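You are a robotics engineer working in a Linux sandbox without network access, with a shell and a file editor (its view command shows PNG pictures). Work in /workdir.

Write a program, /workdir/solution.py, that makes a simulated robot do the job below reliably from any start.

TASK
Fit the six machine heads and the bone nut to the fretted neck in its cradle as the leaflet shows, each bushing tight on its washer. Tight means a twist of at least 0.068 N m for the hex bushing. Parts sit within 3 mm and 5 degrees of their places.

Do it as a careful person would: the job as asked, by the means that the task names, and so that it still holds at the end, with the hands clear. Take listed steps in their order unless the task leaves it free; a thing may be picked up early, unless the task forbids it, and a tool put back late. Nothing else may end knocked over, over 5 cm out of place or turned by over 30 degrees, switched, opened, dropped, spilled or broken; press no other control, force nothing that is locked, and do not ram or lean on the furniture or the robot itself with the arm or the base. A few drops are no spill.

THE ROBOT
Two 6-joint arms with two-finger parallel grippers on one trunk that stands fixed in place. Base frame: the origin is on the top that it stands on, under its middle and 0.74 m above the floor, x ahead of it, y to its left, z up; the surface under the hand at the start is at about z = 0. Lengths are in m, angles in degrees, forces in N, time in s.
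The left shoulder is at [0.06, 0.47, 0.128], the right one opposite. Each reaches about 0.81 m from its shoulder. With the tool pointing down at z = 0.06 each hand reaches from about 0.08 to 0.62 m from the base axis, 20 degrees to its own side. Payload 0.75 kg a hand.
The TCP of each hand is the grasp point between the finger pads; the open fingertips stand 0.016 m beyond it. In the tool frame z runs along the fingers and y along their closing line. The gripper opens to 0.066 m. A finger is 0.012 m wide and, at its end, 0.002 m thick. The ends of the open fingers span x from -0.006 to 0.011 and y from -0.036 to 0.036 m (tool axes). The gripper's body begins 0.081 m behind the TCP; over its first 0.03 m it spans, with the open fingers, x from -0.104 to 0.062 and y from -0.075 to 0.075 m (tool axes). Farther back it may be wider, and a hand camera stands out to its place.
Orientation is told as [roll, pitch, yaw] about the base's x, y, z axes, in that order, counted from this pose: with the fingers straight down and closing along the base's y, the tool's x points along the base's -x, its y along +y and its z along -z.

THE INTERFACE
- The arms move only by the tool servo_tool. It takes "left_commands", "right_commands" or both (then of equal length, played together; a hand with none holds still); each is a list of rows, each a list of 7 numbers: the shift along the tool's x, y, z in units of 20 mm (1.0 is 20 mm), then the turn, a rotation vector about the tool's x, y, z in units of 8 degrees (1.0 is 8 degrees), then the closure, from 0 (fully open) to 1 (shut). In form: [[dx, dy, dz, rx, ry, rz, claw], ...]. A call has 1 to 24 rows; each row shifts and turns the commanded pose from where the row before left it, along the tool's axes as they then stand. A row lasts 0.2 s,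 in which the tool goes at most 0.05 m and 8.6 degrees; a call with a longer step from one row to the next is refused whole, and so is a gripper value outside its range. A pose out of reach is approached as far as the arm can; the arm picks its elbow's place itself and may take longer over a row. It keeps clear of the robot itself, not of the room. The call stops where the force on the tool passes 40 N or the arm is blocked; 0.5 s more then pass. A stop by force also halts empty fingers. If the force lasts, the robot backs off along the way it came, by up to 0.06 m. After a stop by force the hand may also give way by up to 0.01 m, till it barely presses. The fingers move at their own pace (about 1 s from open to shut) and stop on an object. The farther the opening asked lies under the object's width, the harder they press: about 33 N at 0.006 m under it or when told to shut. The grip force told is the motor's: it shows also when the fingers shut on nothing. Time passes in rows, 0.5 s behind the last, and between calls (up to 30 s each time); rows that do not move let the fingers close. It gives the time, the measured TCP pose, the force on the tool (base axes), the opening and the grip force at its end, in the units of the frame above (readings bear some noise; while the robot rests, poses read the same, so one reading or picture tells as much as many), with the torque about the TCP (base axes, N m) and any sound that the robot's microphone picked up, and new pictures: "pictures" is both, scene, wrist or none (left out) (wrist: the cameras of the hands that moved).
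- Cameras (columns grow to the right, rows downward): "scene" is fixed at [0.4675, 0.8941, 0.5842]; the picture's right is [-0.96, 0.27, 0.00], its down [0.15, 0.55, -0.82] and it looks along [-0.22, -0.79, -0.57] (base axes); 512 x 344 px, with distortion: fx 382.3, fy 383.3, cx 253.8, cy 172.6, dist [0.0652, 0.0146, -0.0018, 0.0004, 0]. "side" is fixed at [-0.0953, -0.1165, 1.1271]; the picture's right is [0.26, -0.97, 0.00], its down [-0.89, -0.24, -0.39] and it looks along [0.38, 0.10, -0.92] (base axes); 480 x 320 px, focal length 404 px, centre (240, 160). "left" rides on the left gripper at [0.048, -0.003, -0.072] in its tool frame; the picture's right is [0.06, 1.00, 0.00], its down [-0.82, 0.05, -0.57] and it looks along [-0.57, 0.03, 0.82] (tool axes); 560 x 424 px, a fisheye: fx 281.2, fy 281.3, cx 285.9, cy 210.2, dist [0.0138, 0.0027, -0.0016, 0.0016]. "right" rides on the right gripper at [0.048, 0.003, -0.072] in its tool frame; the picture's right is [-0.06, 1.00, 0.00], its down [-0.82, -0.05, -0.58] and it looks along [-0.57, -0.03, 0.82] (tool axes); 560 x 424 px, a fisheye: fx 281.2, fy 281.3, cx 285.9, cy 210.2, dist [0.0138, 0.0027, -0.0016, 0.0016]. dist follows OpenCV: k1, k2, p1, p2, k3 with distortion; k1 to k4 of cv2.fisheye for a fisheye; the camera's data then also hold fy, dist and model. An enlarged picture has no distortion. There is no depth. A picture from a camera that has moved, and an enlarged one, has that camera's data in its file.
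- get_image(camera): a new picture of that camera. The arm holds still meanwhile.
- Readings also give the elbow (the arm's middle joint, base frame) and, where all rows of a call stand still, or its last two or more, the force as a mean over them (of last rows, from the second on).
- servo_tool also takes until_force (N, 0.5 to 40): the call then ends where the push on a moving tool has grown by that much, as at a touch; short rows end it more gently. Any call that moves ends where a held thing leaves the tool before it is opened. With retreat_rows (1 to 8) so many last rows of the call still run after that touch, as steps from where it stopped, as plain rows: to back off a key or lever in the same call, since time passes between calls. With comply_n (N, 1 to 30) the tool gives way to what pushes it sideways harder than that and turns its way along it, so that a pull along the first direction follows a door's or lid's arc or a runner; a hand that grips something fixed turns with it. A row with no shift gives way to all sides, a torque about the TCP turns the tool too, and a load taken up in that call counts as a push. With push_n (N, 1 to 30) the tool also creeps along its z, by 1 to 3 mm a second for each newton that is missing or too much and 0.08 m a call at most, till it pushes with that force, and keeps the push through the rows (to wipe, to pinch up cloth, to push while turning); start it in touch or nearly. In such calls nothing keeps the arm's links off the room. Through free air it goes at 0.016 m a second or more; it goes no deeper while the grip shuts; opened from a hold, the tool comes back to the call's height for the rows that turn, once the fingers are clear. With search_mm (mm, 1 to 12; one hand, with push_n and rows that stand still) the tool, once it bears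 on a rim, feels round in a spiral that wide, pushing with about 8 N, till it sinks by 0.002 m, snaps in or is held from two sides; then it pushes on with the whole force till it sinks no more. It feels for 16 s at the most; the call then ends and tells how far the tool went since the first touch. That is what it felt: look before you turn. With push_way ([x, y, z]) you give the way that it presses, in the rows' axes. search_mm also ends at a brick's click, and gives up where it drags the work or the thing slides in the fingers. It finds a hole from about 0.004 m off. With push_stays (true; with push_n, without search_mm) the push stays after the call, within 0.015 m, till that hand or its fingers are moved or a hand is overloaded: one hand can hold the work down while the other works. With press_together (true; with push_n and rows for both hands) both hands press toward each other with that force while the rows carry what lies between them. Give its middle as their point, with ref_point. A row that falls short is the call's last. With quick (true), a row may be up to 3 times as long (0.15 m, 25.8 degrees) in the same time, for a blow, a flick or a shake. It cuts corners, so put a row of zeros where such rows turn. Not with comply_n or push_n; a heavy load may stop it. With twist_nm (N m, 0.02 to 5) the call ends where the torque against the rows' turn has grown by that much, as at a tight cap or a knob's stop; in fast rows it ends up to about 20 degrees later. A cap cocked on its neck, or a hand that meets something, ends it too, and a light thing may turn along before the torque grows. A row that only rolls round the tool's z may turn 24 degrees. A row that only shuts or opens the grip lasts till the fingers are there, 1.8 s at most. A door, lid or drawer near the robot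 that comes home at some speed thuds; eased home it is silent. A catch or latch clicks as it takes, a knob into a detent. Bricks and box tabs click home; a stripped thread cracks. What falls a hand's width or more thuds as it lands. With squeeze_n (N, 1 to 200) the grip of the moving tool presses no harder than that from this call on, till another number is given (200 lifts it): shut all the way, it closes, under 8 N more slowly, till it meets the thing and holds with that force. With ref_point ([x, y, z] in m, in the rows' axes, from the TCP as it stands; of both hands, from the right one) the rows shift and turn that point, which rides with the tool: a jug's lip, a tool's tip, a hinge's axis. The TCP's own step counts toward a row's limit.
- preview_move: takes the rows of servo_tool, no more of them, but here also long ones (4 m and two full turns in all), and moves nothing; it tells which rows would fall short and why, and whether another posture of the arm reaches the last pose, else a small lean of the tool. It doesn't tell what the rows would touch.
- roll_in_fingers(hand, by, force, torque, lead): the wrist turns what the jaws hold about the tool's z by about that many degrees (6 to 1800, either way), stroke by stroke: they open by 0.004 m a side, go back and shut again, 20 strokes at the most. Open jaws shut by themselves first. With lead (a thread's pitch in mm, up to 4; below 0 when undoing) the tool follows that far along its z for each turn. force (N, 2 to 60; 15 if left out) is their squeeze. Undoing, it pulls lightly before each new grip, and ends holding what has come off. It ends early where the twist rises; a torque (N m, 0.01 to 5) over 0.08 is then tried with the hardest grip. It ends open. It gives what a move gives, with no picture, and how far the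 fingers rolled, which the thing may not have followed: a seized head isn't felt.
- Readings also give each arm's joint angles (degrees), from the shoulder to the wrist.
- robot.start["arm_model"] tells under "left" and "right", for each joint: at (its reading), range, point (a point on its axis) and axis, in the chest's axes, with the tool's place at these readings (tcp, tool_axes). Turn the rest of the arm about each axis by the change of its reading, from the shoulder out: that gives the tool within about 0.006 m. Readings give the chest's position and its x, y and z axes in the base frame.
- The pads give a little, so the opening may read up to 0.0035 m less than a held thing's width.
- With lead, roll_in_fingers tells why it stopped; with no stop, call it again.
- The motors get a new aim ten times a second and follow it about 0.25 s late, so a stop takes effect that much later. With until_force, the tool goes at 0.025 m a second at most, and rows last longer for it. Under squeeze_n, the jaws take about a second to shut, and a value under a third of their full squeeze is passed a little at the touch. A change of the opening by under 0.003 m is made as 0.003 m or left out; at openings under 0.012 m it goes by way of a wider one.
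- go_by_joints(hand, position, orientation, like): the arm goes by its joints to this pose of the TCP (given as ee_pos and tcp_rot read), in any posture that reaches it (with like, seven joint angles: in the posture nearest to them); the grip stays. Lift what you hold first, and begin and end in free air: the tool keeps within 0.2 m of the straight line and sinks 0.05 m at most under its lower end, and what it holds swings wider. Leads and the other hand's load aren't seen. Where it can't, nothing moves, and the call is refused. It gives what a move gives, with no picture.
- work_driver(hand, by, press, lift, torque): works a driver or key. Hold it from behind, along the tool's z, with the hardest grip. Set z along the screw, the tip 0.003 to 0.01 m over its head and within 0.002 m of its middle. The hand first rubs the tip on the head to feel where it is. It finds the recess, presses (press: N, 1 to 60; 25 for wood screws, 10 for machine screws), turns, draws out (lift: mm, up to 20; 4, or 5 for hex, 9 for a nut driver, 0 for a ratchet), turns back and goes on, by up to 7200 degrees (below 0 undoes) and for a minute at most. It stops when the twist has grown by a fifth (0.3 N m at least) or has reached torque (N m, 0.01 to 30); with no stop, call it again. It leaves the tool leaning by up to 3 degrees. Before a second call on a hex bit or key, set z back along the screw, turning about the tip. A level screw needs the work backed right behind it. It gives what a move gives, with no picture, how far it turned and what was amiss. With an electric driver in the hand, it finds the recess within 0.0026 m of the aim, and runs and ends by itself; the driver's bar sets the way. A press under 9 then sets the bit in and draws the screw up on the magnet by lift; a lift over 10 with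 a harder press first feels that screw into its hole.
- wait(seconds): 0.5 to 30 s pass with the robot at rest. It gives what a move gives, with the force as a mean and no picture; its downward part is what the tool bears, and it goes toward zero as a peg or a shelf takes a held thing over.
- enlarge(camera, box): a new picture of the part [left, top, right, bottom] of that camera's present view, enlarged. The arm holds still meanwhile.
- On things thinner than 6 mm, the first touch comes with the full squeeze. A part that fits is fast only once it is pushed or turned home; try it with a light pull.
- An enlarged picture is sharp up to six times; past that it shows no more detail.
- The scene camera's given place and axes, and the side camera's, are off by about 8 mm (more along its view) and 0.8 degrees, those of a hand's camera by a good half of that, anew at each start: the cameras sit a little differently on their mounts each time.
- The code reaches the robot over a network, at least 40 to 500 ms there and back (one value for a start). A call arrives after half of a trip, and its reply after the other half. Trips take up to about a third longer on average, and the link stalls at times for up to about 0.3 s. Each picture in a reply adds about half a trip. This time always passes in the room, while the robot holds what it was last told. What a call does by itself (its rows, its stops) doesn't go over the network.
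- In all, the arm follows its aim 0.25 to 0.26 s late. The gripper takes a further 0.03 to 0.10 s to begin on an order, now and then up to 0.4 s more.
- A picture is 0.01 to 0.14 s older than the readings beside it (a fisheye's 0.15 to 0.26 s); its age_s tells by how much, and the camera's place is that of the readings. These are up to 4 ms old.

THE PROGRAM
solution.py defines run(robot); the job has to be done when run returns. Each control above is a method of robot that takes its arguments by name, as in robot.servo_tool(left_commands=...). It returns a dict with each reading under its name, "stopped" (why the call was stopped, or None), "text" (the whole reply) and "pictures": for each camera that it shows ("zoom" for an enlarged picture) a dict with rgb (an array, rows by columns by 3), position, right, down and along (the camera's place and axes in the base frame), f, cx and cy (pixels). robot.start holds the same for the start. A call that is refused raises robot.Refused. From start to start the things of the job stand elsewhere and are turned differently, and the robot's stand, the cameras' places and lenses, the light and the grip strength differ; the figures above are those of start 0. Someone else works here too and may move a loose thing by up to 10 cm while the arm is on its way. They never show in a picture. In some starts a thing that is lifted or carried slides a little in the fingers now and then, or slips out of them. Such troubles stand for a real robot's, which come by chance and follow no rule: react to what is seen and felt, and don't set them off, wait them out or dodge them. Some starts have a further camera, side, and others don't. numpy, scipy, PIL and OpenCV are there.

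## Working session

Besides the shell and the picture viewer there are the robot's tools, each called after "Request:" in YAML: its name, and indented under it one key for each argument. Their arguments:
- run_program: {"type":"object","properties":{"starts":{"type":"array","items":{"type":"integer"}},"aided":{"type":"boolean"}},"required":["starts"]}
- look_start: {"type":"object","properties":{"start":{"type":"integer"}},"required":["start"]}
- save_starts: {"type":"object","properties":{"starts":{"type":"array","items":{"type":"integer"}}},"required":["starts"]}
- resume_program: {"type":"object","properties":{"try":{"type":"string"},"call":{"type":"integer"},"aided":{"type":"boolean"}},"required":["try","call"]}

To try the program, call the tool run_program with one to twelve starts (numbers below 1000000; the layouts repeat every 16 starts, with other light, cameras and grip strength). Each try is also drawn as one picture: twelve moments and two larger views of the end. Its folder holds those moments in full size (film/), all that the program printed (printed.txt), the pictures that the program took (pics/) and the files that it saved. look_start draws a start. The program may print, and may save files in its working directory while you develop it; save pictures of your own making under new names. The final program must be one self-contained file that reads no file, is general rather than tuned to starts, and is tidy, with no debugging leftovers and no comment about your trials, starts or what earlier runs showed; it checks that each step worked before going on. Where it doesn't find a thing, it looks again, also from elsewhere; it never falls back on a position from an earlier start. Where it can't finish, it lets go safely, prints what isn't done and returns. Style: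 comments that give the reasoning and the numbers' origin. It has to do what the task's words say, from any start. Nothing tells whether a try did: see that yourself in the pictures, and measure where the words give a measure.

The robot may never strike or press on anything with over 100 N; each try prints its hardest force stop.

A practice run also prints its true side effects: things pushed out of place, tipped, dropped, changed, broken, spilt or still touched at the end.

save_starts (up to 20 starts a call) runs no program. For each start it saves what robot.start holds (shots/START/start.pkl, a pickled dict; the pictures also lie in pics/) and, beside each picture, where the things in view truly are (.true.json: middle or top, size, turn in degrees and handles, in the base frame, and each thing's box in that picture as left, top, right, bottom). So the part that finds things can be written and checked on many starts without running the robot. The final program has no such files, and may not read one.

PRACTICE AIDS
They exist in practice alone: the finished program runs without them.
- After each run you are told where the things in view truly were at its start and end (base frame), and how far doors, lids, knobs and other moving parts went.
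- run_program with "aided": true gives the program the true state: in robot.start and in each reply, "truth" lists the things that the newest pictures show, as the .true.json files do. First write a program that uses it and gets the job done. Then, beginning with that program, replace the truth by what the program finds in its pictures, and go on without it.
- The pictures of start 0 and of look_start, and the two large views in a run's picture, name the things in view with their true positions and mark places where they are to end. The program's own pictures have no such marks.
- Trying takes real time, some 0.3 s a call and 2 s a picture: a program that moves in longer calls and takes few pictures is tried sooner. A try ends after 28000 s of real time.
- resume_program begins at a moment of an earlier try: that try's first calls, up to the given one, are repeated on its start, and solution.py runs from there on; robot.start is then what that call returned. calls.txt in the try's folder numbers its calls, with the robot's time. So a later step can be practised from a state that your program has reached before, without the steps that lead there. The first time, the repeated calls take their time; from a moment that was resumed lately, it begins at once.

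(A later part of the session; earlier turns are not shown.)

View /workdir/tmp/a.png

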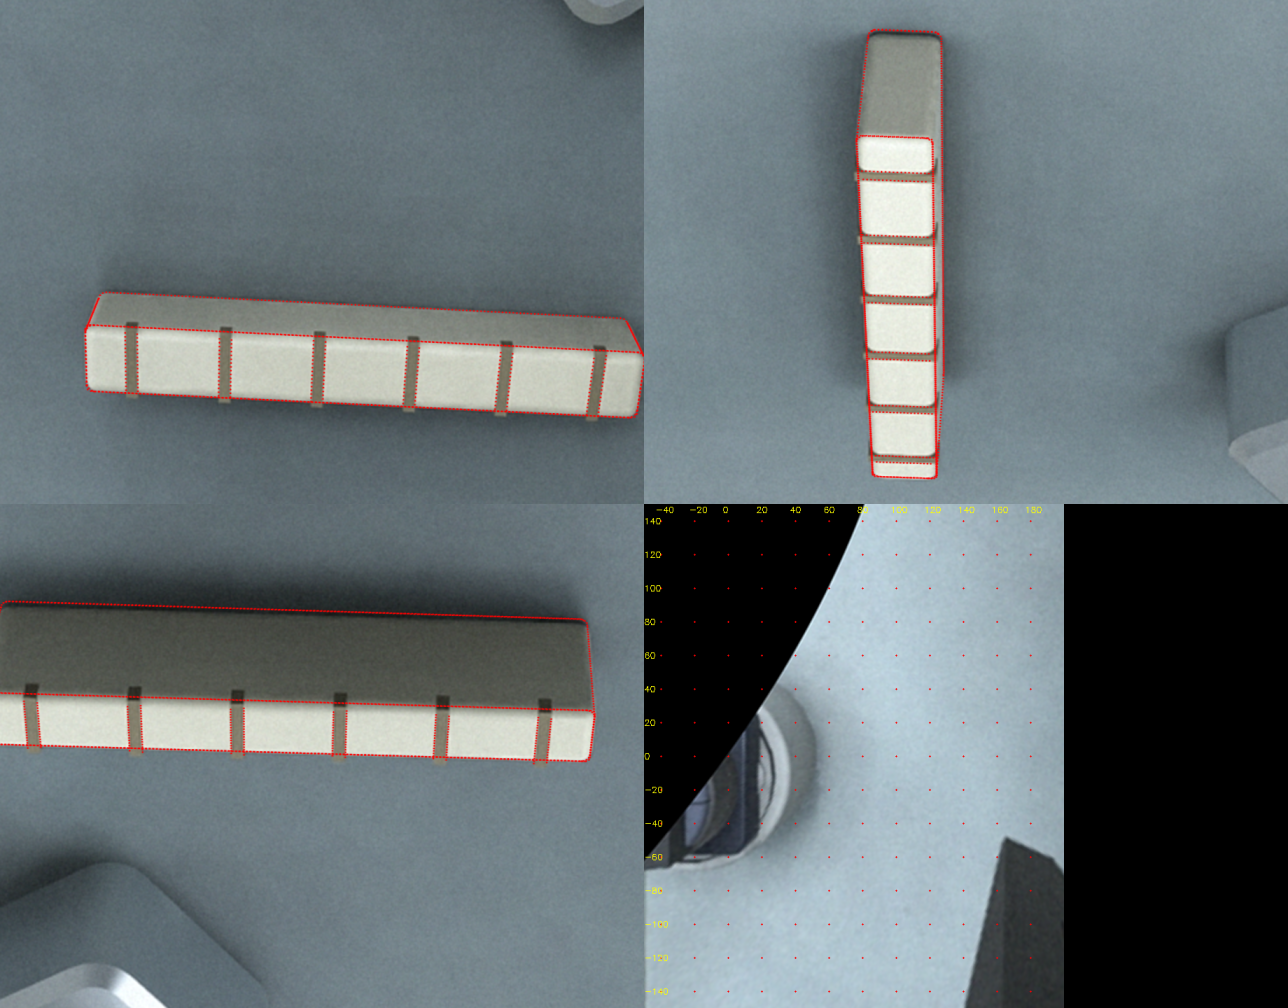

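```bash
cd /workdir && ls -la . dev tmp runs | head -120
```

```text
.:
total 76
drwxr-xr-x  8 agent agent  4096 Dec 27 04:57 .
drwxr-xr-x 22 root  root   4096 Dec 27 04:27 ..
drwxr-xr-x  2 agent agent  4096 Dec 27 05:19 dev
-rwxr-xr-x  1 agent agent   124 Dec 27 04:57 mk.sh
drwxr-xr-x  2 agent agent  4096 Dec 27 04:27 pics
drwxr-xr-x 21 agent agent  4096 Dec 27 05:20 runs
drwxr-xr-x 18 agent agent  4096 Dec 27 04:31 shots
-rw-r--r--  1 agent agent 35225 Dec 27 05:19 solution.py
drwxr-xr-x  3 agent agent  4096 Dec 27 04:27 start0
drwxr-xr-x  2 agent agent  4096 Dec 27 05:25 tmp

dev:
total 64
drwxr-xr-x 2 agent agent  4096 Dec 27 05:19 .
drwxr-xr-x 8 agent agent  4096 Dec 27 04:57 ..
-rw-r--r-- 1 agent agent  1983 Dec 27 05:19 a_base.py
-rw-r--r-- 1 agent agent 16726 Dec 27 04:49 b_vision.py
-rw-r--r-- 1 agent agent  9032 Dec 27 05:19 c_arm.py
-rw-r--r-- 1 agent agent  2948 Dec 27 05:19 d_parts.py
-rw-r--r-- 1 agent agent  3323 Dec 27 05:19 dbg.py
-rw-r--r-- 1 agent agent  2096 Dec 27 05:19 e_calib.py
-rw-r--r-- 1 agent agent  1497 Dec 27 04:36 kin.py
-rw-r--r-- 1 agent agent   612 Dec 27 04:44 mont.py

runs:
total 84
drwxr-xr-x 21 agent agent 4096 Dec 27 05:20 .
drwxr-xr-x  8 agent agent 4096 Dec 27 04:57 ..
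drwxr-xr-x  3 agent agent 4096 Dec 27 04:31 002_start1
drwxr-xr-x  4 agent agent 4096 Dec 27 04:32 003_start0
drwxr-xr-x  4 agent agent 4096 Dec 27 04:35 004_start0
drwxr-xr-x  4 agent agent 4096 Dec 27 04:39 005_start0
drwxr-xr-x  4 agent agent 4096 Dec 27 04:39 005_start1
drwxr-xr-x  4 agent agent 4096 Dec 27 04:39 005_start2
drwxr-xr-x  4 agent agent 4096 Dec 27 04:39 005_start3
drwxr-xr-x  4 agent agent 4096 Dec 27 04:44 006_start0
drwxr-xr-x  4 agent agent 4096 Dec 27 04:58 007_start1
drwxr-xr-x  4 agent agent 4096 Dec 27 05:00 007_start2
drwxr-xr-x  4 agent agent 4096 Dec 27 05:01 007_start3
drwxr-xr-x  4 agent agent 4096 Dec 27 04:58 007_start4
drwxr-xr-x  4 agent agent 4096 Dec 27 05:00 007_start5
drwxr-xr-x  4 agent agent 4096 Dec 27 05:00 007_start6
drwxr-xr-x  4 agent agent 4096 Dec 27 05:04 008_start2
drwxr-xr-x  4 agent agent 4096 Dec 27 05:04 008_start3
drwxr-xr-x  4 agent agent 4096 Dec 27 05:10 009_start2
drwxr-xr-x  4 agent agent 4096 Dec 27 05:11 009_start3
drwxr-xr-x  4 agent agent 4096 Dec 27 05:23 010_start2

tmp:
total 12080
drwxr-xr-x 2 agent agent    4096 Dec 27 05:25 .
drwxr-xr-x 8 agent agent    4096 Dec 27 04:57 ..
-rw-r--r-- 1 agent agent 1383281 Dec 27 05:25 a.png
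-rw-r--r-- 1 agent agent    1354 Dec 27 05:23 a.py
-rw-r--r-- 1 agent agent 1707653 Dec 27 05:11 b.png
-rw-r--r-- 1 agent agent  971269 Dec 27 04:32 c.png
-rw-r--r-- 1 agent agent   50859 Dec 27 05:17 cal.pkl
-rw-r--r-- 1 agent agent    1262 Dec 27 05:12 cal.py
-rw-r--r-- 1 agent agent    2197 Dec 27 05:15 cal2.py
-rw-r--r-- 1 agent agent   18665 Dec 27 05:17 cal3.pkl
-rw-r--r-- 1 agent agent    4637 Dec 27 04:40 cap.py
-rw-r--r-- 1 agent agent    3237 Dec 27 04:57 exp1.py
-rw-r--r-- 1 agent agent    1424 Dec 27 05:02 exp2.py
-rw-r--r-- 1 agent agent    2603 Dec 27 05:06 exp3.py
-rw-r--r-- 1 agent agent    2440 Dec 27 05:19 exp4.py
-rw-r--r-- 1 agent agent    1660 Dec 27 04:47 geo1.py
-rw-r--r-- 1 agent agent    1527 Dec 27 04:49 geo2.py
-rw-r--r-- 1 agent agent    1502 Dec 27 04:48 geo3.py
-rw-r--r-- 1 agent agent    3165 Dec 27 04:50 geo4.py
-rw-r--r-- 1 agent agent    2498 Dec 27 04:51 geo5.py
-rw-r--r-- 1 agent agent    2653 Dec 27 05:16 geo6.py
-rw-r--r-- 1 agent agent    1614 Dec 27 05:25 geo7.py
-rw-r--r-- 1 agent agent    1648 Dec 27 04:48 hs.pkl
-rw-r--r-- 1 agent agent 2082691 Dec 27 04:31 m_scene0.png
-rw-r--r-- 1 agent agent 2079327 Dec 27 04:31 m_scene1.png
-rw-r--r-- 1 agent agent 2007146 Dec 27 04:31 m_side0.png
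-rw-r--r-- 1 agent agent 1973829 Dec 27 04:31 m_side1.png
```

```bash
cd /workdir && cat dev/a_base.py dev/b_vision.py
```

```text
import cv2
import numpy as np
from scipy.optimize import least_squares
from scipy.spatial.transform import Rotation

# Lengths are in mm and poses are 4 x 4 matrices throughout; only the calls to the robot use metres.
X, Y, Z = np.eye(3)
DOWN = np.diag([-1.0, 1.0, -1.0])  # the tool's axes at roll = pitch = yaw = 0


class Failed(Exception):
    """A step that cannot be done."""


def unit(v):
    return np.asarray(v, float) / np.linalg.norm(v)


def turn(axis, degrees=None):
    """Rotation matrix about an axis, or from a rotation vector in radians."""
    vector = np.asarray(axis, float) if degrees is None else unit(axis) * np.radians(degrees)
    return cv2.Rodrigues(vector)[0]


def turn_vector(rotation):
    return Rotation.from_matrix(rotation).as_rotvec()


def pose(place=(0, 0, 0), rotation=np.eye(3)):
    result = np.eye(4)
    result[:3, :3], result[:3, 3] = rotation, place
    return result


def inverse(frame):
    return pose(-frame[:3, :3].T @ frame[:3, 3], frame[:3, :3].T)


def apply(frame, points):
    return np.asarray(points, float) @ frame[:3, :3].T + frame[:3, 3]


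def shifted(frame, shift):
    return pose(frame[:3, 3] + shift, frame[:3, :3])


def square_up(rotation):
    u, _, v = np.linalg.svd(rotation)
    return u @ v


def between(a, b, part):
    swing = turn_vector(b[:3, :3] @ a[:3, :3].T)
    return pose(a[:3, 3] + part * (b[:3, 3] - a[:3, 3]), turn(swing * part) @ a[:3, :3])


def gap(a, b):
    """Distance and angle (degrees) between two poses."""
    return np.linalg.norm(a[:3, 3] - b[:3, 3]), np.degrees(np.linalg.norm(turn_vector(a[:3, :3] @ b[:3, :3].T)))


def heading(vector):
    return np.degrees(np.arctan2(vector[1], vector[0]))


def wrap(degrees, period=360.0):
    return (degrees + period / 2) % period - period / 2


def tool_axes(yaw, lean=0.0):
    """Fingers down, the camera looking toward the heading yaw; a positive lean swings the fingertips that way."""
    return turn(Z, yaw) @ turn(Y, -lean) @ DOWN


# ---------------------------------------------------------------- pictures and shapes

class View:
    """One picture with its lens, and the camera's pose in the frame that the caller works in."""

    def __init__(self, picture, frame=None):
        self.rgb = np.asarray(picture["rgb"])
        self.told = pose(1000 * np.asarray(picture["position"]),
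                         square_up(np.array([picture["right"], picture["down"], picture["along"]]).T))
        self.frame = self.told if frame is None else frame
        self.focal = np.array([picture["f"], picture.get("fy", picture["f"])])
        self.centre = np.array([picture["cx"], picture["cy"]])
        self.fisheye = picture.get("model") == "fisheye"
        self.dist = np.asarray(picture.get("dist", np.zeros(4)), float)
        self.size = np.array(self.rgb.shape[1::-1])
        self.blurred = {}

    def pixels(self, local):
        """Pixels of points given in the camera's own axes."""
        local = np.asarray(local, float)
        if self.fisheye:
            side = np.hypot(local[..., 0], local[..., 1]) + 1e-9
            angle = np.arctan2(side, local[..., 2])
            flat = local[..., :2] * (angle * np.polyval(np.r_[self.dist[::-1], 1], angle ** 2) / side)[..., None]
        else:
            flat = local[..., :2] / np.maximum(local[..., 2:], 1e-3)
        return flat * self.focal + self.centre

    def project(self, points):
        return self.pixels(apply(inverse(self.frame), points))

    def rays(self, pixels):
        flat = (np.asarray(pixels, float) - self.centre) / self.focal
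        if self.fisheye:
            bent = np.linalg.norm(flat, axis=-1, keepdims=True) + 1e-9
            angle = bent
            for _ in range(4):
                angle = bent / np.polyval(np.r_[self.dist[::-1], 1], angle ** 2)
            local = np.concatenate([flat / bent * np.sin(angle), np.cos(angle)], axis=-1)
        else:
            local = np.concatenate([flat, np.ones_like(flat[..., :1])], axis=-1)
        return local / np.linalg.norm(local, axis=-1, keepdims=True) @ self.frame[:3, :3].T

    def on_level(self, pixels, height):
        rays, eye = self.rays(pixels), self.frame[:3, 3]
        return eye + rays * (height - eye[2]) / np.minimum(rays[..., 2:], -1e-3)

    def holds(self, pixels, margin=0):
        return np.all((pixels >= margin) & (pixels <= self.size - 1 - margin), axis=-1)

    def tones(self, blur):
        """Log colours: an edge then has the same step under any exposure."""
        if blur not in self.blurred:
            self.blurred[blur] = cv2.GaussianBlur(np.log(self.rgb.astype(np.float32) + 25), (0, 0), blur)
        return self.blurred[blur]


def sample(image, pixels):
    pixels = np.asarray(pixels, np.float32)
    flat = pixels.reshape(pixels.shape[0], -1, 2)
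    values = cv2.remap(image, flat[..., 0], flat[..., 1], cv2.INTER_LINEAR, borderMode=cv2.BORDER_REPLICATE)
    return values.reshape(pixels.shape[:-1] + image.shape[2:])


def circle(radius, height, at=(0, 0), sides=32):
    angle = np.arange(sides) * 2 * np.pi / sides
    return np.c_[at[0] + radius * np.cos(angle), at[1] + radius * np.sin(angle), np.full(sides, float(height))]


def oblong(half_x, half_y, radius, height, at=(0, 0)):
    """Outline of a rectangle with rounded corners."""
    steps = np.linspace(0, np.pi / 2, 6) if radius else np.zeros(1)
    corners = [np.c_[sx * (half_x - radius) + radius * np.cos(steps + k * np.pi / 2),
                     sy * (half_y - radius) + radius * np.sin(steps + k * np.pi / 2)]
               for k, (sx, sy) in enumerate([(1, 1), (-1, 1), (-1, -1), (1, -1)])]
    outline = np.vstack(corners) + at
    return np.c_[outline, np.full(len(outline), float(height))]


class Solid:
    """The convex body between two outlines with equally many corners."""

    def __init__(self, low, high):
        self.low, self.high = np.asarray(low, float), np.asarray(high, float)
        self.middle = (self.low.mean(0) + self.high.mean(0)) / 2
        ahead = np.roll(self.low + self.high, -1, 0) - (self.low + self.high)
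        normals = [np.cross(ahead, self.high - self.low)]
        normals += [np.cross(ring - ring.mean(0), np.roll(ring, -1, 0) - ring.mean(0)).sum(0)[None]
                    for ring in (self.low, self.high)]
        self.normals = np.vstack(normals)
        self.normals /= np.linalg.norm(self.normals, axis=1, keepdims=True)
        anchors = np.vstack([self.low, self.low[:1], self.high[:1]])
        self.normals *= np.sign(np.sum((anchors - self.middle) * self.normals, axis=1))[:, None]
        self.limits = np.sum(anchors * self.normals, axis=1)

    def moved(self, frame):
        return Solid(apply(frame, self.low), apply(frame, self.high))

    def hides(self, points, eye, grow=-0.03):
        """Which of the lines of sight from the points to the eye pass through the body."""
        room = self.limits + grow - points @ self.normals.T
        rate = (eye - points) @ self.normals.T
        reach = room / np.where(np.abs(rate) < 1e-9, 1e-9, rate)
        enter = np.where(rate <= -1e-9, reach, 0).max(1)
        leave = np.where(rate > -1e-9, reach, 1).min(1)
        return enter < leave

    def clearance(self, points):
        """A lower bound of the points' distance from the body, below 0 inside it."""
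        return (points @ self.normals.T - self.limits).max(-1)

    def upright_edges(self, eye):
        """The edges between the outlines that show: sharp ones and those on the silhouette."""
        sides, facing = self.normals[:-2], self.normals[:-2] @ eye > self.limits[:-2]
        sharp = np.sum(sides * np.roll(sides, 1, 0), axis=1) < np.cos(np.radians(28))
        chosen = sharp | (facing != np.roll(facing, 1))
        return np.stack([self.low[chosen], self.high[chosen]], axis=1)


def segments(line, closed=True):
    line = np.asarray(line, float)
    pairs = np.stack([line, np.roll(line, -1, 0)], axis=1)
    return pairs if closed else pairs[:-1]


class Shape:
    """What a part shows of itself: solids, which also hide what is behind them, and lines on their surface.

    Blocks only hide. A line may have a facing: it then shows only to an eye on that side.
    """

    def __init__(self, solids=(), lines=(), facings=(), blocks=()):
        self.solids, self.lines, self.facings, self.blocks = list(solids), list(lines), list(facings), list(blocks)

    def draw(self, pairs, facing=(0, 0, 0)):
        pairs = np.asarray(pairs, float).reshape(-1, 2, 3)
        self.lines.append(pairs)
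        self.facings.append(np.broadcast_to(np.asarray(facing, float), (len(pairs), 3)))
        return self

    def stack(self, outlines, drawn=None):
        """Adds the solids between successive outlines; drawn tells which outlines are edges (all, if left out)."""
        self.solids += [Solid(a, b) for a, b in zip(outlines, outlines[1:])]
        for k in range(len(outlines)) if drawn is None else drawn:
            self.draw(segments(outlines[k]))
        return self

    def hollow(self, outlines, skip=None):
        """Adds the outlines of a recess, from the rim down: each shows where the wall above it faces the eye."""
        for k, ring in enumerate(outlines):
            pairs = segments(ring)
            facing = np.zeros((len(pairs), 3))
            if k:
                facing = np.cross(pairs[:, 1] - pairs[:, 0], ring - outlines[k - 1])
                facing *= np.sign(np.sum(facing[:, :2] * (ring.mean(0) - pairs.mean(1))[:, :2], axis=1))[:, None]
            keep = np.ones(len(pairs), bool) if skip is None else ~skip(pairs)
            self.draw(pairs[keep], facing[keep])
        return self

    def moved(self, frame):
        return Shape([s.moved(frame) for s in self.solids], [apply(frame, line) for line in self.lines],
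                     [facing @ frame[:3, :3].T for facing in self.facings], [s.moved(frame) for s in self.blocks])

    def __add__(self, other):
        return Shape(self.solids + other.solids, self.lines + other.lines, self.facings + other.facings,
                     self.blocks + other.blocks)

    def bodies(self):
        return self.solids + self.blocks

    def corners(self):
        return np.vstack([line.reshape(-1, 3) for line in self.lines])

    def edges(self, eye, step):
        """Points about step apart on the edges that the eye sees, and the edges' directions there."""
        pairs = np.vstack(self.lines)
        pairs = pairs[np.sum(np.vstack(self.facings) * (eye - pairs[:, 0]), axis=1) >= 0]
        pairs = np.vstack([pairs] + [solid.upright_edges(eye) for solid in self.solids])
        along = pairs[:, 1] - pairs[:, 0]
        length = np.linalg.norm(along, axis=1) + 1e-9
        ends = np.cumsum(length)
        marks = np.arange(step / 2, ends[-1], step)
        index = np.searchsorted(ends, marks)
        points = pairs[index, 1] - along[index] * ((ends[index] - marks) / length[index])[:, None]
        seen = np.ones(len(points), bool)
        for solid in self.bodies():
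            seen[seen] = ~solid.hides(points[seen], eye)
        return points[seen], (along / length[:, None])[index[seen]]


# ---------------------------------------------------------------- fitting a shape's edges to pictures

EDGE_STEP = 0.035  # the least step in log colour that counts as an edge; the grain makes about 0.01


class Trace:
    """The visible edge points of a shape in one view, and the edges of the picture found across them."""

    def __init__(self, view, shape, frame, screens, spacing=7.0):
        self.view = view
        eye = view.frame[:3, 3]
        local_eye = apply(inverse(frame), eye)
        self.scale = view.focal[0] / np.linalg.norm(local_eye - shape.corners().mean(0))  # pixels a mm
        points, along = shape.edges(local_eye, spacing / self.scale)
        world = apply(frame, points)
        keep = view.holds(view.project(world), 4) & (apply(inverse(view.frame), world)[:, 2] > 20)
        for solid in screens:
            keep[keep] = ~solid.hides(world[keep], eye, grow=0.4)
        points, along, world = points[keep], along[keep], world[keep]
        self.pixels = view.project(world)
        tangent = view.project(apply(frame, points + 0.05 * along)) - self.pixels
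        length = np.linalg.norm(tangent, axis=1)
        keep = length > 0.01 * self.scale  # an edge seen end on tells nothing
        self.points, self.pixels = points[keep], self.pixels[keep]
        self.tangent = tangent[keep] / length[keep, None]
        self.normal = self.tangent[:, ::-1] * [1, -1]

    def search(self, reach):
        """Keeps the offsets and strengths of the four best edges within reach pixels across each point."""
        stride = max(0.5, reach / 16)
        blur = float(np.clip(round(stride * 2) / 2, 1.0, 3.0))
        offsets = np.arange(-18, 19) * stride
        spots = (self.pixels[:, None, None] + offsets[None, :, None, None] * self.normal[:, None, None]
                 + np.array([-2.5, 0, 2.5])[None, None, :, None] * self.tangent[:, None, None])
        profile = sample(self.view.tones(blur), spots).mean(2)
        slope = np.linalg.norm(profile[:, 2:] - profile[:, :-2], axis=2) / (2 * stride) * 1.8 * np.hypot(blur, 1)
        before, here, after = slope[:, :-2], slope[:, 1:-1], slope[:, 2:]
        peak = np.where((here >= before) & (here > after), here, 0)
        place = offsets[2:-2] + stride * np.clip((after - before) / (4 * here - 2 * before - 2 * after + 1e-9), -1, 1)
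        best = np.argsort(-np.minimum(peak, 0.25) * np.exp(-(place / reach) ** 2) - 0.01 * peak, axis=1)[:, :4]
        self.offsets, self.strength = np.take_along_axis(place, best, 1), np.take_along_axis(peak, best, 1)

    def misses(self, frame, width):
        """Each point's distance in pixels from the edges within about width of it, and how much that counts.

        Chamfers make parallel edges, so all near ones pull at first; as width shrinks, the nearest is left.
        """
        moved = np.sum((self.view.project(apply(frame, self.points)) - self.pixels) * self.normal, axis=1)
        miss = moved[:, None] - self.offsets
        pull = np.clip((self.strength - 0.5 * EDGE_STEP) / (4 * EDGE_STEP), 0, 1) * np.exp(-0.5 * (miss / width) ** 2)
        total = pull.sum(1) + 1e-9
        return np.sum(pull * miss, axis=1) / total, total / (total + 0.25)

    def rates(self, frame, pivot):
        """How the points' distances change with a shift of the part and a turn about the pivot."""
        world = apply(frame, self.points)
        here = self.view.project(world)
        shift = np.stack([np.sum((self.view.project(world + 0.01 * axis) - here) * self.normal, axis=1) / 0.01
                          for axis in (X, Y, Z)], axis=1)
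        return np.c_[shift, np.cross(world - pivot, shift)]

    def best_shift(self, reach):
        """The shift in the picture, up to reach pixels, that lays most points on edges, and their share."""
        stride = max(1.5, reach / 22)
        blur = float(np.clip(round(stride), 1.0, 4.0))
        tones = self.view.tones(blur)
        slope = np.dstack([cv2.Sobel(tones, cv2.CV_32F, dx, 1 - dx) for dx in (1, 0)]) / 8 * 1.8 * np.hypot(blur, 1)
        line = np.arange(-reach, reach + stride / 2, stride)
        shifts = np.stack(np.meshgrid(line, line), axis=-1).reshape(-1, 2)
        some = slice(None, None, max(1, len(self.pixels) // 160))
        spots = self.pixels[some, None] + shifts[None]
        across = (sample(np.ascontiguousarray(slope[..., :3]), spots), sample(np.ascontiguousarray(slope[..., 3:]), spots))
        normal, tangent = self.normal[some, None], self.tangent[some, None]
        square = np.linalg.norm(across[0] * normal[..., :1] + across[1] * normal[..., 1:], axis=2)
        askew = np.linalg.norm(across[0] * tangent[..., :1] + across[1] * tangent[..., 1:], axis=2)
        score = (np.tanh(np.maximum(square - askew, 0) / (3 * EDGE_STEP)) * self.view.holds(spots)).mean(0)
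        best = np.argmax(score * (1 - 0.15 * np.sum(shifts ** 2, axis=1) / reach ** 2))
        return shifts[best], score[best]


class Fit:
    def __init__(self, frame, share=0.0, count=0, spread=None):
        self.frame, self.share, self.count = frame, share, count
        self.spread = np.eye(6) * 1e4 if spread is None else spread  # covariance of shift and turn


def fit(views, shape, guess, slack, screens=None, hunt=0.0, reach=1.5, start=None):
    """The pose of a shape that lays its edges on those of the pictures.

    slack: how far the guess may be off, as three mm and three degrees along the work axes.
    screens: for each view, the solids that may hide the shape. hunt, reach: mm of the coarse and the fine search.
    """
    screens = screens or [[] for _ in views]
    middle = shape.corners().mean(0)
    firmness = np.diag(1 / np.r_[slack[:3], np.radians(slack[3:])] ** 2)
    frame = guess if start is None else start
    if hunt:
        trace = Trace(views[0], shape, frame, screens[0])
        if len(trace.points) < 12:
            return Fit(frame)
        shift, _ = trace.best_shift(hunt * trace.scale)
        eye, spot = views[0].frame[:3, 3], trace.pixels.mean(0)
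        frame = shifted(frame, (views[0].rays(spot + shift) - views[0].rays(spot))
                        * np.linalg.norm(apply(frame, trace.points.mean(0)) - eye))
    for stage in (1.0, 0.6, 0.35, 0.2, 0.1, 0.0):
        traces = [Trace(view, shape, frame, screen) for view, screen in zip(views, screens)]
        traces = [trace for trace in traces if len(trace.points) >= 6]
        if not traces:
            return Fit(frame)
        widths = [max(1.1, 0.6 * stage * reach * trace.scale) for trace in traces]
        for trace, width in zip(traces, widths):
            trace.search(max(6.0, 3 * width))
        for _ in range(5):
            pivot = apply(frame, middle)
            off = np.r_[pivot - apply(guess, middle), turn_vector(frame[:3, :3] @ guess[:3, :3].T)]
            matrix, pull, near = firmness.copy(), firmness @ off, []
            for trace, width in zip(traces, widths):
                miss, weight = trace.misses(frame, width)
                near.append(weight / 0.8)
                # Neighbouring points err together, so each counts as if it were 1.4 widths unsure.
                weight = weight / (1.4 * width) ** 2
                rates = trace.rates(frame, pivot)
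                matrix += rates.T @ (rates * weight[:, None])
                pull += rates.T @ (miss * weight)
            step = -1.3 * np.linalg.solve(matrix, pull)
            swing = turn(step[3:])
            frame = pose(pivot + step[:3] + swing @ (frame[:3, 3] - pivot), swing @ frame[:3, :3])
    near = np.concatenate(near)
    return Fit(frame, near.mean(), len(near), np.linalg.inv(matrix))
```

```bash
cd /workdir && cat dev/c_arm.py dev/d_parts.py dev/e_calib.py
```

```text
# ---------------------------------------------------------------- the arms

OPEN = 66.0  # the gripper's widest opening
ELBOW_LEAD = np.degrees(np.arctan2(60, 300))  # the elbow stands 60 mm ahead of the upper arm's 300 mm line
# The joints' ranges with some degrees to spare. The wrist only bends down, and keeps off its straight, singular pose.
LOWEST = np.array([-170.0, -95, 6, -130, 14, -168])
HIGHEST = np.array([170.0, 66, 170, 130, 122, 168])
# How many degrees friction makes each joint trail its command, from the waist to the roll (measured on the arm).
SLACK = np.array([0.15, 0.62, 0.43, 0.24, 0.29, 0.12])


class Arm:
    """One arm. Its joints are waist, shoulder, elbow, forearm roll, wrist bend and tool roll, in degrees."""

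    def __init__(self, robot, side):
        self.robot, self.side = robot, side
        model = robot.start["arm_model"][side]
        points = 1000 * np.array(model["point"])
        self.shoulder = points[1] + 1000 * np.array(robot.start["chest position"])
        self.upper, self.fore, self.hand = (np.linalg.norm(a - b) for a, b in (
            (points[3], points[1]), (points[5], points[3]), (1000 * np.array(model["tcp"]), points[5])))
        self.offsets = np.zeros(6)  # true joint angles less the read ones
        self.note(robot.start)
        self.lens = View(robot.start["pictures"][side])
        self.eye = inverse(self.read) @ self.lens.told  # the camera in the tool's frame
        self.aim = self.joints.copy()  # where the command is believed to stand
        self.sides = np.zeros(6)  # the way that each joint went last
        self.claw = max(0.0, 1 - self.opening / OPEN)

    def note(self, reply):
        self.reply = reply
        axes = Rotation.from_euler("xyz", reply[self.side + "_tcp_rot"], degrees=True).as_matrix() @ DOWN
        self.read = pose(1000 * np.array(reply[self.side + "_ee_pos"]), axes)
        self.joints = self.angles(self.read)
        self.opening = 1000 * reply[self.side + "_grip_width"]
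        self.force = np.array(reply[self.side + "_ft_force"])

    def links(self, joints):
        """The tool's pose, and each joint's axis and a point on it."""
        waist = turn(Z, joints[0])
        elbow = self.shoulder + self.upper * waist @ turn(Y, joints[1] + ELBOW_LEAD)[:, 2]
        forearm = waist @ turn(Y, joints[1] + joints[2])
        wrist = elbow + self.fore * forearm[:, 2]
        rolled = forearm @ turn(Z, joints[3])
        tool = rolled @ turn(Y, joints[4]) @ turn(Z, joints[5])
        axes = np.array([Z, waist[:, 1], waist[:, 1], forearm[:, 2], rolled[:, 1], tool[:, 2]])
        return pose(wrist + self.hand * tool[:, 2], tool), axes, np.array([self.shoulder] * 2 + [elbow] + [wrist] * 3)

    def forward(self, joints):
        return self.links(joints)[0]

    def rates(self, joints, point):
        """The shift of a point of the hand and the hand's turn (radians) for one degree of each joint."""
        _, axes, points = self.links(joints)
        return np.radians(np.vstack([np.cross(axes, point - points).T, axes.T]))

    def angles(self, tool):
        """The joints for a pose of the tool; beyond its reach the elbow comes out straight, below its range."""
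        wrist = tool[:3, 3] - self.hand * tool[:3, 2] - self.shoulder
        waist = heading(wrist)
        bend = np.arccos(np.clip((wrist @ wrist - self.upper ** 2 - self.fore ** 2) / (2 * self.upper * self.fore), -1, 1))
        upper = np.arctan2(np.hypot(*wrist[:2]), wrist[2]) - np.arctan2(self.fore * np.sin(bend), self.upper + self.fore * np.cos(bend))
        rest = (turn(Z, waist) @ turn(Y, np.degrees(upper + bend))).T @ tool[:3, :3]
        elbow = np.degrees(bend) + ELBOW_LEAD if bend > 0 else 0.0
        return np.array([waist, np.degrees(upper) - ELBOW_LEAD, elbow, heading(rest[:2, 2]),
                         np.degrees(np.arccos(np.clip(rest[2, 2], -1, 1))), heading([-rest[2, 0], rest[2, 1]])])

    @property
    def tool(self):
        return self.forward(self.joints + self.offsets)

    def joints_for(self, tool):
        return self.angles(tool) - self.offsets

    def reaches(self, tool):
        joints = self.joints_for(tool)
        return bool(np.all((joints >= LOWEST) & (joints <= HIGHEST)))

    def send(self, path, rest=0, **options):
        """Leads the command through a list of joint angles, a row each, and tells why it stopped, if it did."""
        rows, last = [], self.forward(self.aim)
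        for joints in path:
            here = self.forward(joints)
            step = inverse(last) @ here
            rows.append([*(step[:3, 3] / 20), *(np.degrees(turn_vector(step[:3, :3])) / 8), self.claw])
            last = here
        rows += [[0.0] * 6 + [self.claw]] * rest
        for first in range(0, len(rows), 24):
            commands = {self.side + "_commands": np.array(rows[first:first + 24]).tolist()}
            self.note(self.robot.servo_tool(**commands, **options))
            if self.reply["stopped"]:
                self.aim, self.sides = self.joints.copy(), np.zeros(6)
                return self.reply["stopped"]
        if len(path):
            self.aim = np.array(path[-1])
        return None

    def follow(self, tools, step=45.0, **options):
        """Moves the joints through poses of the tool in rows of step mm at most, leading each joint by its slack."""
        before, last, path, aim = self.joints, self.joints, [], self.aim
        for goal in map(self.joints_for, tools):
            self.sides = np.where(np.abs(goal - last) > 0.15, np.sign(goal - last), self.sides)
            lead = goal + SLACK * self.sides
            count = 1
            while True:
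                part = np.linspace(aim, lead, count + 1)
                frames = [self.forward(joints) for joints in part]
                excess = max(np.max(np.divide(gap(a, b), (step, 8.3))) for a, b in zip(frames, frames[1:]))
                if excess <= 1:
                    break
                count = max(count + 1, int(count * excess))
            path += list(part[1:])
            last, aim = goal, lead
        stop = self.send(path, **options)
        if not stop:
            # Rows are relative, so errors in the belief would add up; but a joint that ran trails by just its slack.
            self.aim = np.where(np.abs(self.joints - before) > 2, self.joints + SLACK * self.sides, self.aim)
        return stop

    def settle(self, point, goal, wide=0.5, high=1.0, tries=8):
        """Brings a point of the hand, given in the tool's frame, within wide and high mm of the goal.

        The joints stick and slip by about 0.5 mm, the wrist's most, so only the first three are used, till a try lands well.
        """
        for attempt in range(tries + 1):
            here = apply(self.tool, point)
            miss = goal - here
            landed = np.linalg.norm(miss[:2]) < wide * (1 + 0.06 * attempt) and abs(miss[2]) < high * (1 + 0.06 * attempt)
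            if landed or attempt == tries:
                return landed
            rates = self.rates(self.joints + self.offsets, here)[:3]
            change = np.r_[np.linalg.solve(rates[:, :3], miss), 0, 0, 0]
            sides = np.where(np.abs(change) * np.linalg.norm(rates, axis=0) > 0.3, np.sign(change), self.sides)
            aim = self.aim + 0.8 * change + 0.5 * SLACK * (sides - self.sides)
            self.sides = sides
            if self.send(np.linspace(self.aim, aim, 2 + int(np.linalg.norm(miss) / 10))[1:]):
                return False

    def set_opening(self, width, **options):
        self.claw = float(np.clip(1 - width / OPEN, 0, 1))
        self.send([], rest=1, **options)

    def screens(self):
        """The fingers, as far as they stand in the camera's way."""
        return [solid.moved(self.tool) for solid in finger_solids(self.opening, 85)]

    def sights(self, point):
        """Whether a point shows in this hand's picture as it stands."""
        self.lens.frame = self.tool @ self.eye
        return bool(self.lens.holds(self.lens.project(point), 10))

    def look(self, point=None, radius=None):
        """The whole picture of this hand's camera, or an enlarged one of the ball about a point."""
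        self.lens.frame = self.tool @ self.eye
        if point is None:
            return View(self.robot.get_image(camera=self.side)["pictures"][self.side], self.lens.frame)
        half = np.clip(radius / np.linalg.norm(point - self.lens.frame[:3, 3]) * self.lens.focal[0], 30, 150)
        middle = np.clip(self.lens.project(point), half, self.lens.size - half)
        box = [int(corner) for corner in np.r_[middle - half, middle + half]]
        return View(self.robot.enlarge(camera=self.side, box=box)["pictures"]["zoom"], self.lens.frame)

    def viewpoint(self, point, distance, yaw, lean=0.0, off=15.0):
        """The tool's pose in which the camera sees the point from that far, off degrees ahead of the fingers' way."""
        axes = tool_axes(yaw, lean)
        return pose(point - axes @ (distance * turn(Y, -off)[:, 2] + self.eye[:3, 3]), axes)


# ---------------------------------------------------------------- the shapes, as measured in close-up pictures

TIP = 16.0  # the fingertips stand this far beyond the TCP
PAD = 3.75  # and their middle this far along the tool's x
NEST_TOP = 27.0
POSTS = [np.array([x, y, 0.0]) for y in (-40, 0, 40) for x in (-20, 20)]  # about the middle of the nest and of the holes


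def finger_solids(opening, length):
    """The last mm of the fingers: 10 by 1.5 mm at the tip, wider and thicker farther up."""
    def outline(side, up):
        xs = (PAD - 5 - 0.361 * up, PAD + 5 + 0.19 * up)
        ys = (side * (opening / 2 - 0.12 + 0.106 * up), side * (opening / 2 + 1.37 + 0.476 * up))
        return [[xs[i], ys[k], TIP - up] for i, k in ((0, 0), (1, 0), (1, 1), (0, 1))]
    return [Solid(outline(side, 0), outline(side, length)) for side in (-1, 1)]


def finger_shape(opening):
    solids = finger_solids(opening, 30)
    return Shape(solids).draw([segments(solid.low) for solid in solids])


def head_shape():
    """Origin under the post; the button points along x."""
    shape = Shape().stack([oblong(11, 10, 3.2, 0), oblong(11, 10, 3.2, 9.75), oblong(9.8, 8.8, 2, 11)])
    post = [(4.7, 11), (4.7, 14.3), (3, 16.5), (3, 32.9), (2.25, 35), (3, 37), (3, 38.6), (2, 40)]
    shape.stack([circle(radius, height) for radius, height in post], drawn=[0, 7])
    shape.stack([oblong(7, 9, 5.2, 2.9, (30, -4)), oblong(7, 9, 5.2, 7, (30, -4)), oblong(6, 8, 4.2, 8, (30, -4))])
    stem = [circle(1.75, x, (-4, 5), 16)[:, [2, 0, 1]] for x in (11, 23)]
    return shape.stack(stem, drawn=[])


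def bushing_shape():
    """Origin under the hex, which is 10 mm across its flats; the thread points along -z."""
    shape = Shape().stack([circle(5.77, 0, sides=6), circle(5.77, 4.5, sides=6)])
    shape.stack([circle(3.45, -8.45), circle(3.75, -8.15), circle(3.75, 0)], drawn=[0])
    return shape.draw(segments(circle(3.3, 4.55)))


def washer_shape():
    """Origin in the middle of its underside."""
    return Shape().draw([segments(circle(radius, height)) for radius, height in ((7.5, 0.1), (6.6, 1.5), (4.95, 1.5))])


def nest_shape():
    """Origin in the middle of the nest's top, y toward the near end of the cradle."""
    shape = Shape().draw(segments(oblong(39, 66.1, 3.3, 0)))
    foot = segments(oblong(39, 66.1, 3.3, -13))
    shape.draw(foot, np.cross(foot[:, 1] - foot[:, 0], Z))
    for x, y, _ in POSTS:
        side = np.sign(x)
        groove = y - 4 * side

        def in_groove(pairs):
            return (np.abs(pairs[:, :, 1].mean(1) - groove) < 5) & (side * pairs[:, :, 0].mean(1) > 28)
        shape.hollow([oblong(11.7, 10.75, 2.7, height, (x, y)) for height in (-0.3, -5.4)], in_groove)
        shape.draw([[[31.7 * side, groove + d, -0.4], [39 * side, groove + d, -0.4]] for d in (-3.73, 3.73)])
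    return shape.draw(segments([[-51.7, -200, -13.2], [-51.7, 86.8, -13.2], [51.7, 86.8, -13.2], [51.7, -200, -13.2]], False))


# ---------------------------------------------------------------- finding the cameras' and the joints' errors

def find_eye(arm):
    """The camera sits some mm off its told place; the open fingers in its picture tell where it is."""
    for hunt in (9, 14):
        arm.set_opening(OPEN)
        view = arm.look(apply(arm.tool, [PAD, 0, TIP - 5]), 52)
        view.frame = arm.eye
        fingers = fit([view], finger_shape(arm.opening), pose(), (5, 5, 5, 0.6, 0.6, 0.6), hunt=hunt, reach=4)
        if fingers.share > 0.75:
            arm.eye = inverse(fingers.frame) @ arm.eye
            return
        arm.follow([shifted(arm.tool, [-20, 0, 20])])
    raise Failed("the %s camera does not show the fingers" % arm.side)


def find_offsets(arm, eye, sightings, known=None):
    """Sets the joint offsets that make all sightings of the nest agree, and returns the nest's pose.

    A sighting is the joints as read and the nest's pose in the camera's frame. The nest is level, 27 mm over the table.
    """
    tips = pose([0, 0, TIP])

    def mount(values):
        return tips @ pose(values[6:9], turn(np.radians(values[9:12]))) @ inverse(tips) @ eye

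    def nest(values):
        return pose([*values[12:14], NEST_TOP], turn(Z, values[14])) if known is None else known

    def misses(values):
        seen = [arm.forward(joints + values[:6]) @ mount(values) @ sighted for joints, sighted in sightings]
        goal = nest(values)
        apart = [np.r_[(frame[:3, 3] - goal[:3, 3]) / 0.5, turn_vector(frame[:3, :3] @ goal[:3, :3].T) / np.radians(0.2)]
                 for frame in seen]
        # The offsets come to about 3 degrees; the fingers gave the camera's place to 0.3 mm and 0.3 degrees.
        return np.concatenate(apart + [values[:6] / 3, values[6:12] / 0.3])

    first = arm.forward(sightings[0][0]) @ eye @ sightings[0][1]
    values = least_squares(misses, np.r_[np.zeros(12), first[:2, 3], heading(first[:3, 0])]).x
    values = least_squares(misses, values, loss="soft_l1", f_scale=2).x
    arm.offsets, arm.eye = values[:6], mount(values)
    return nest(values)
```

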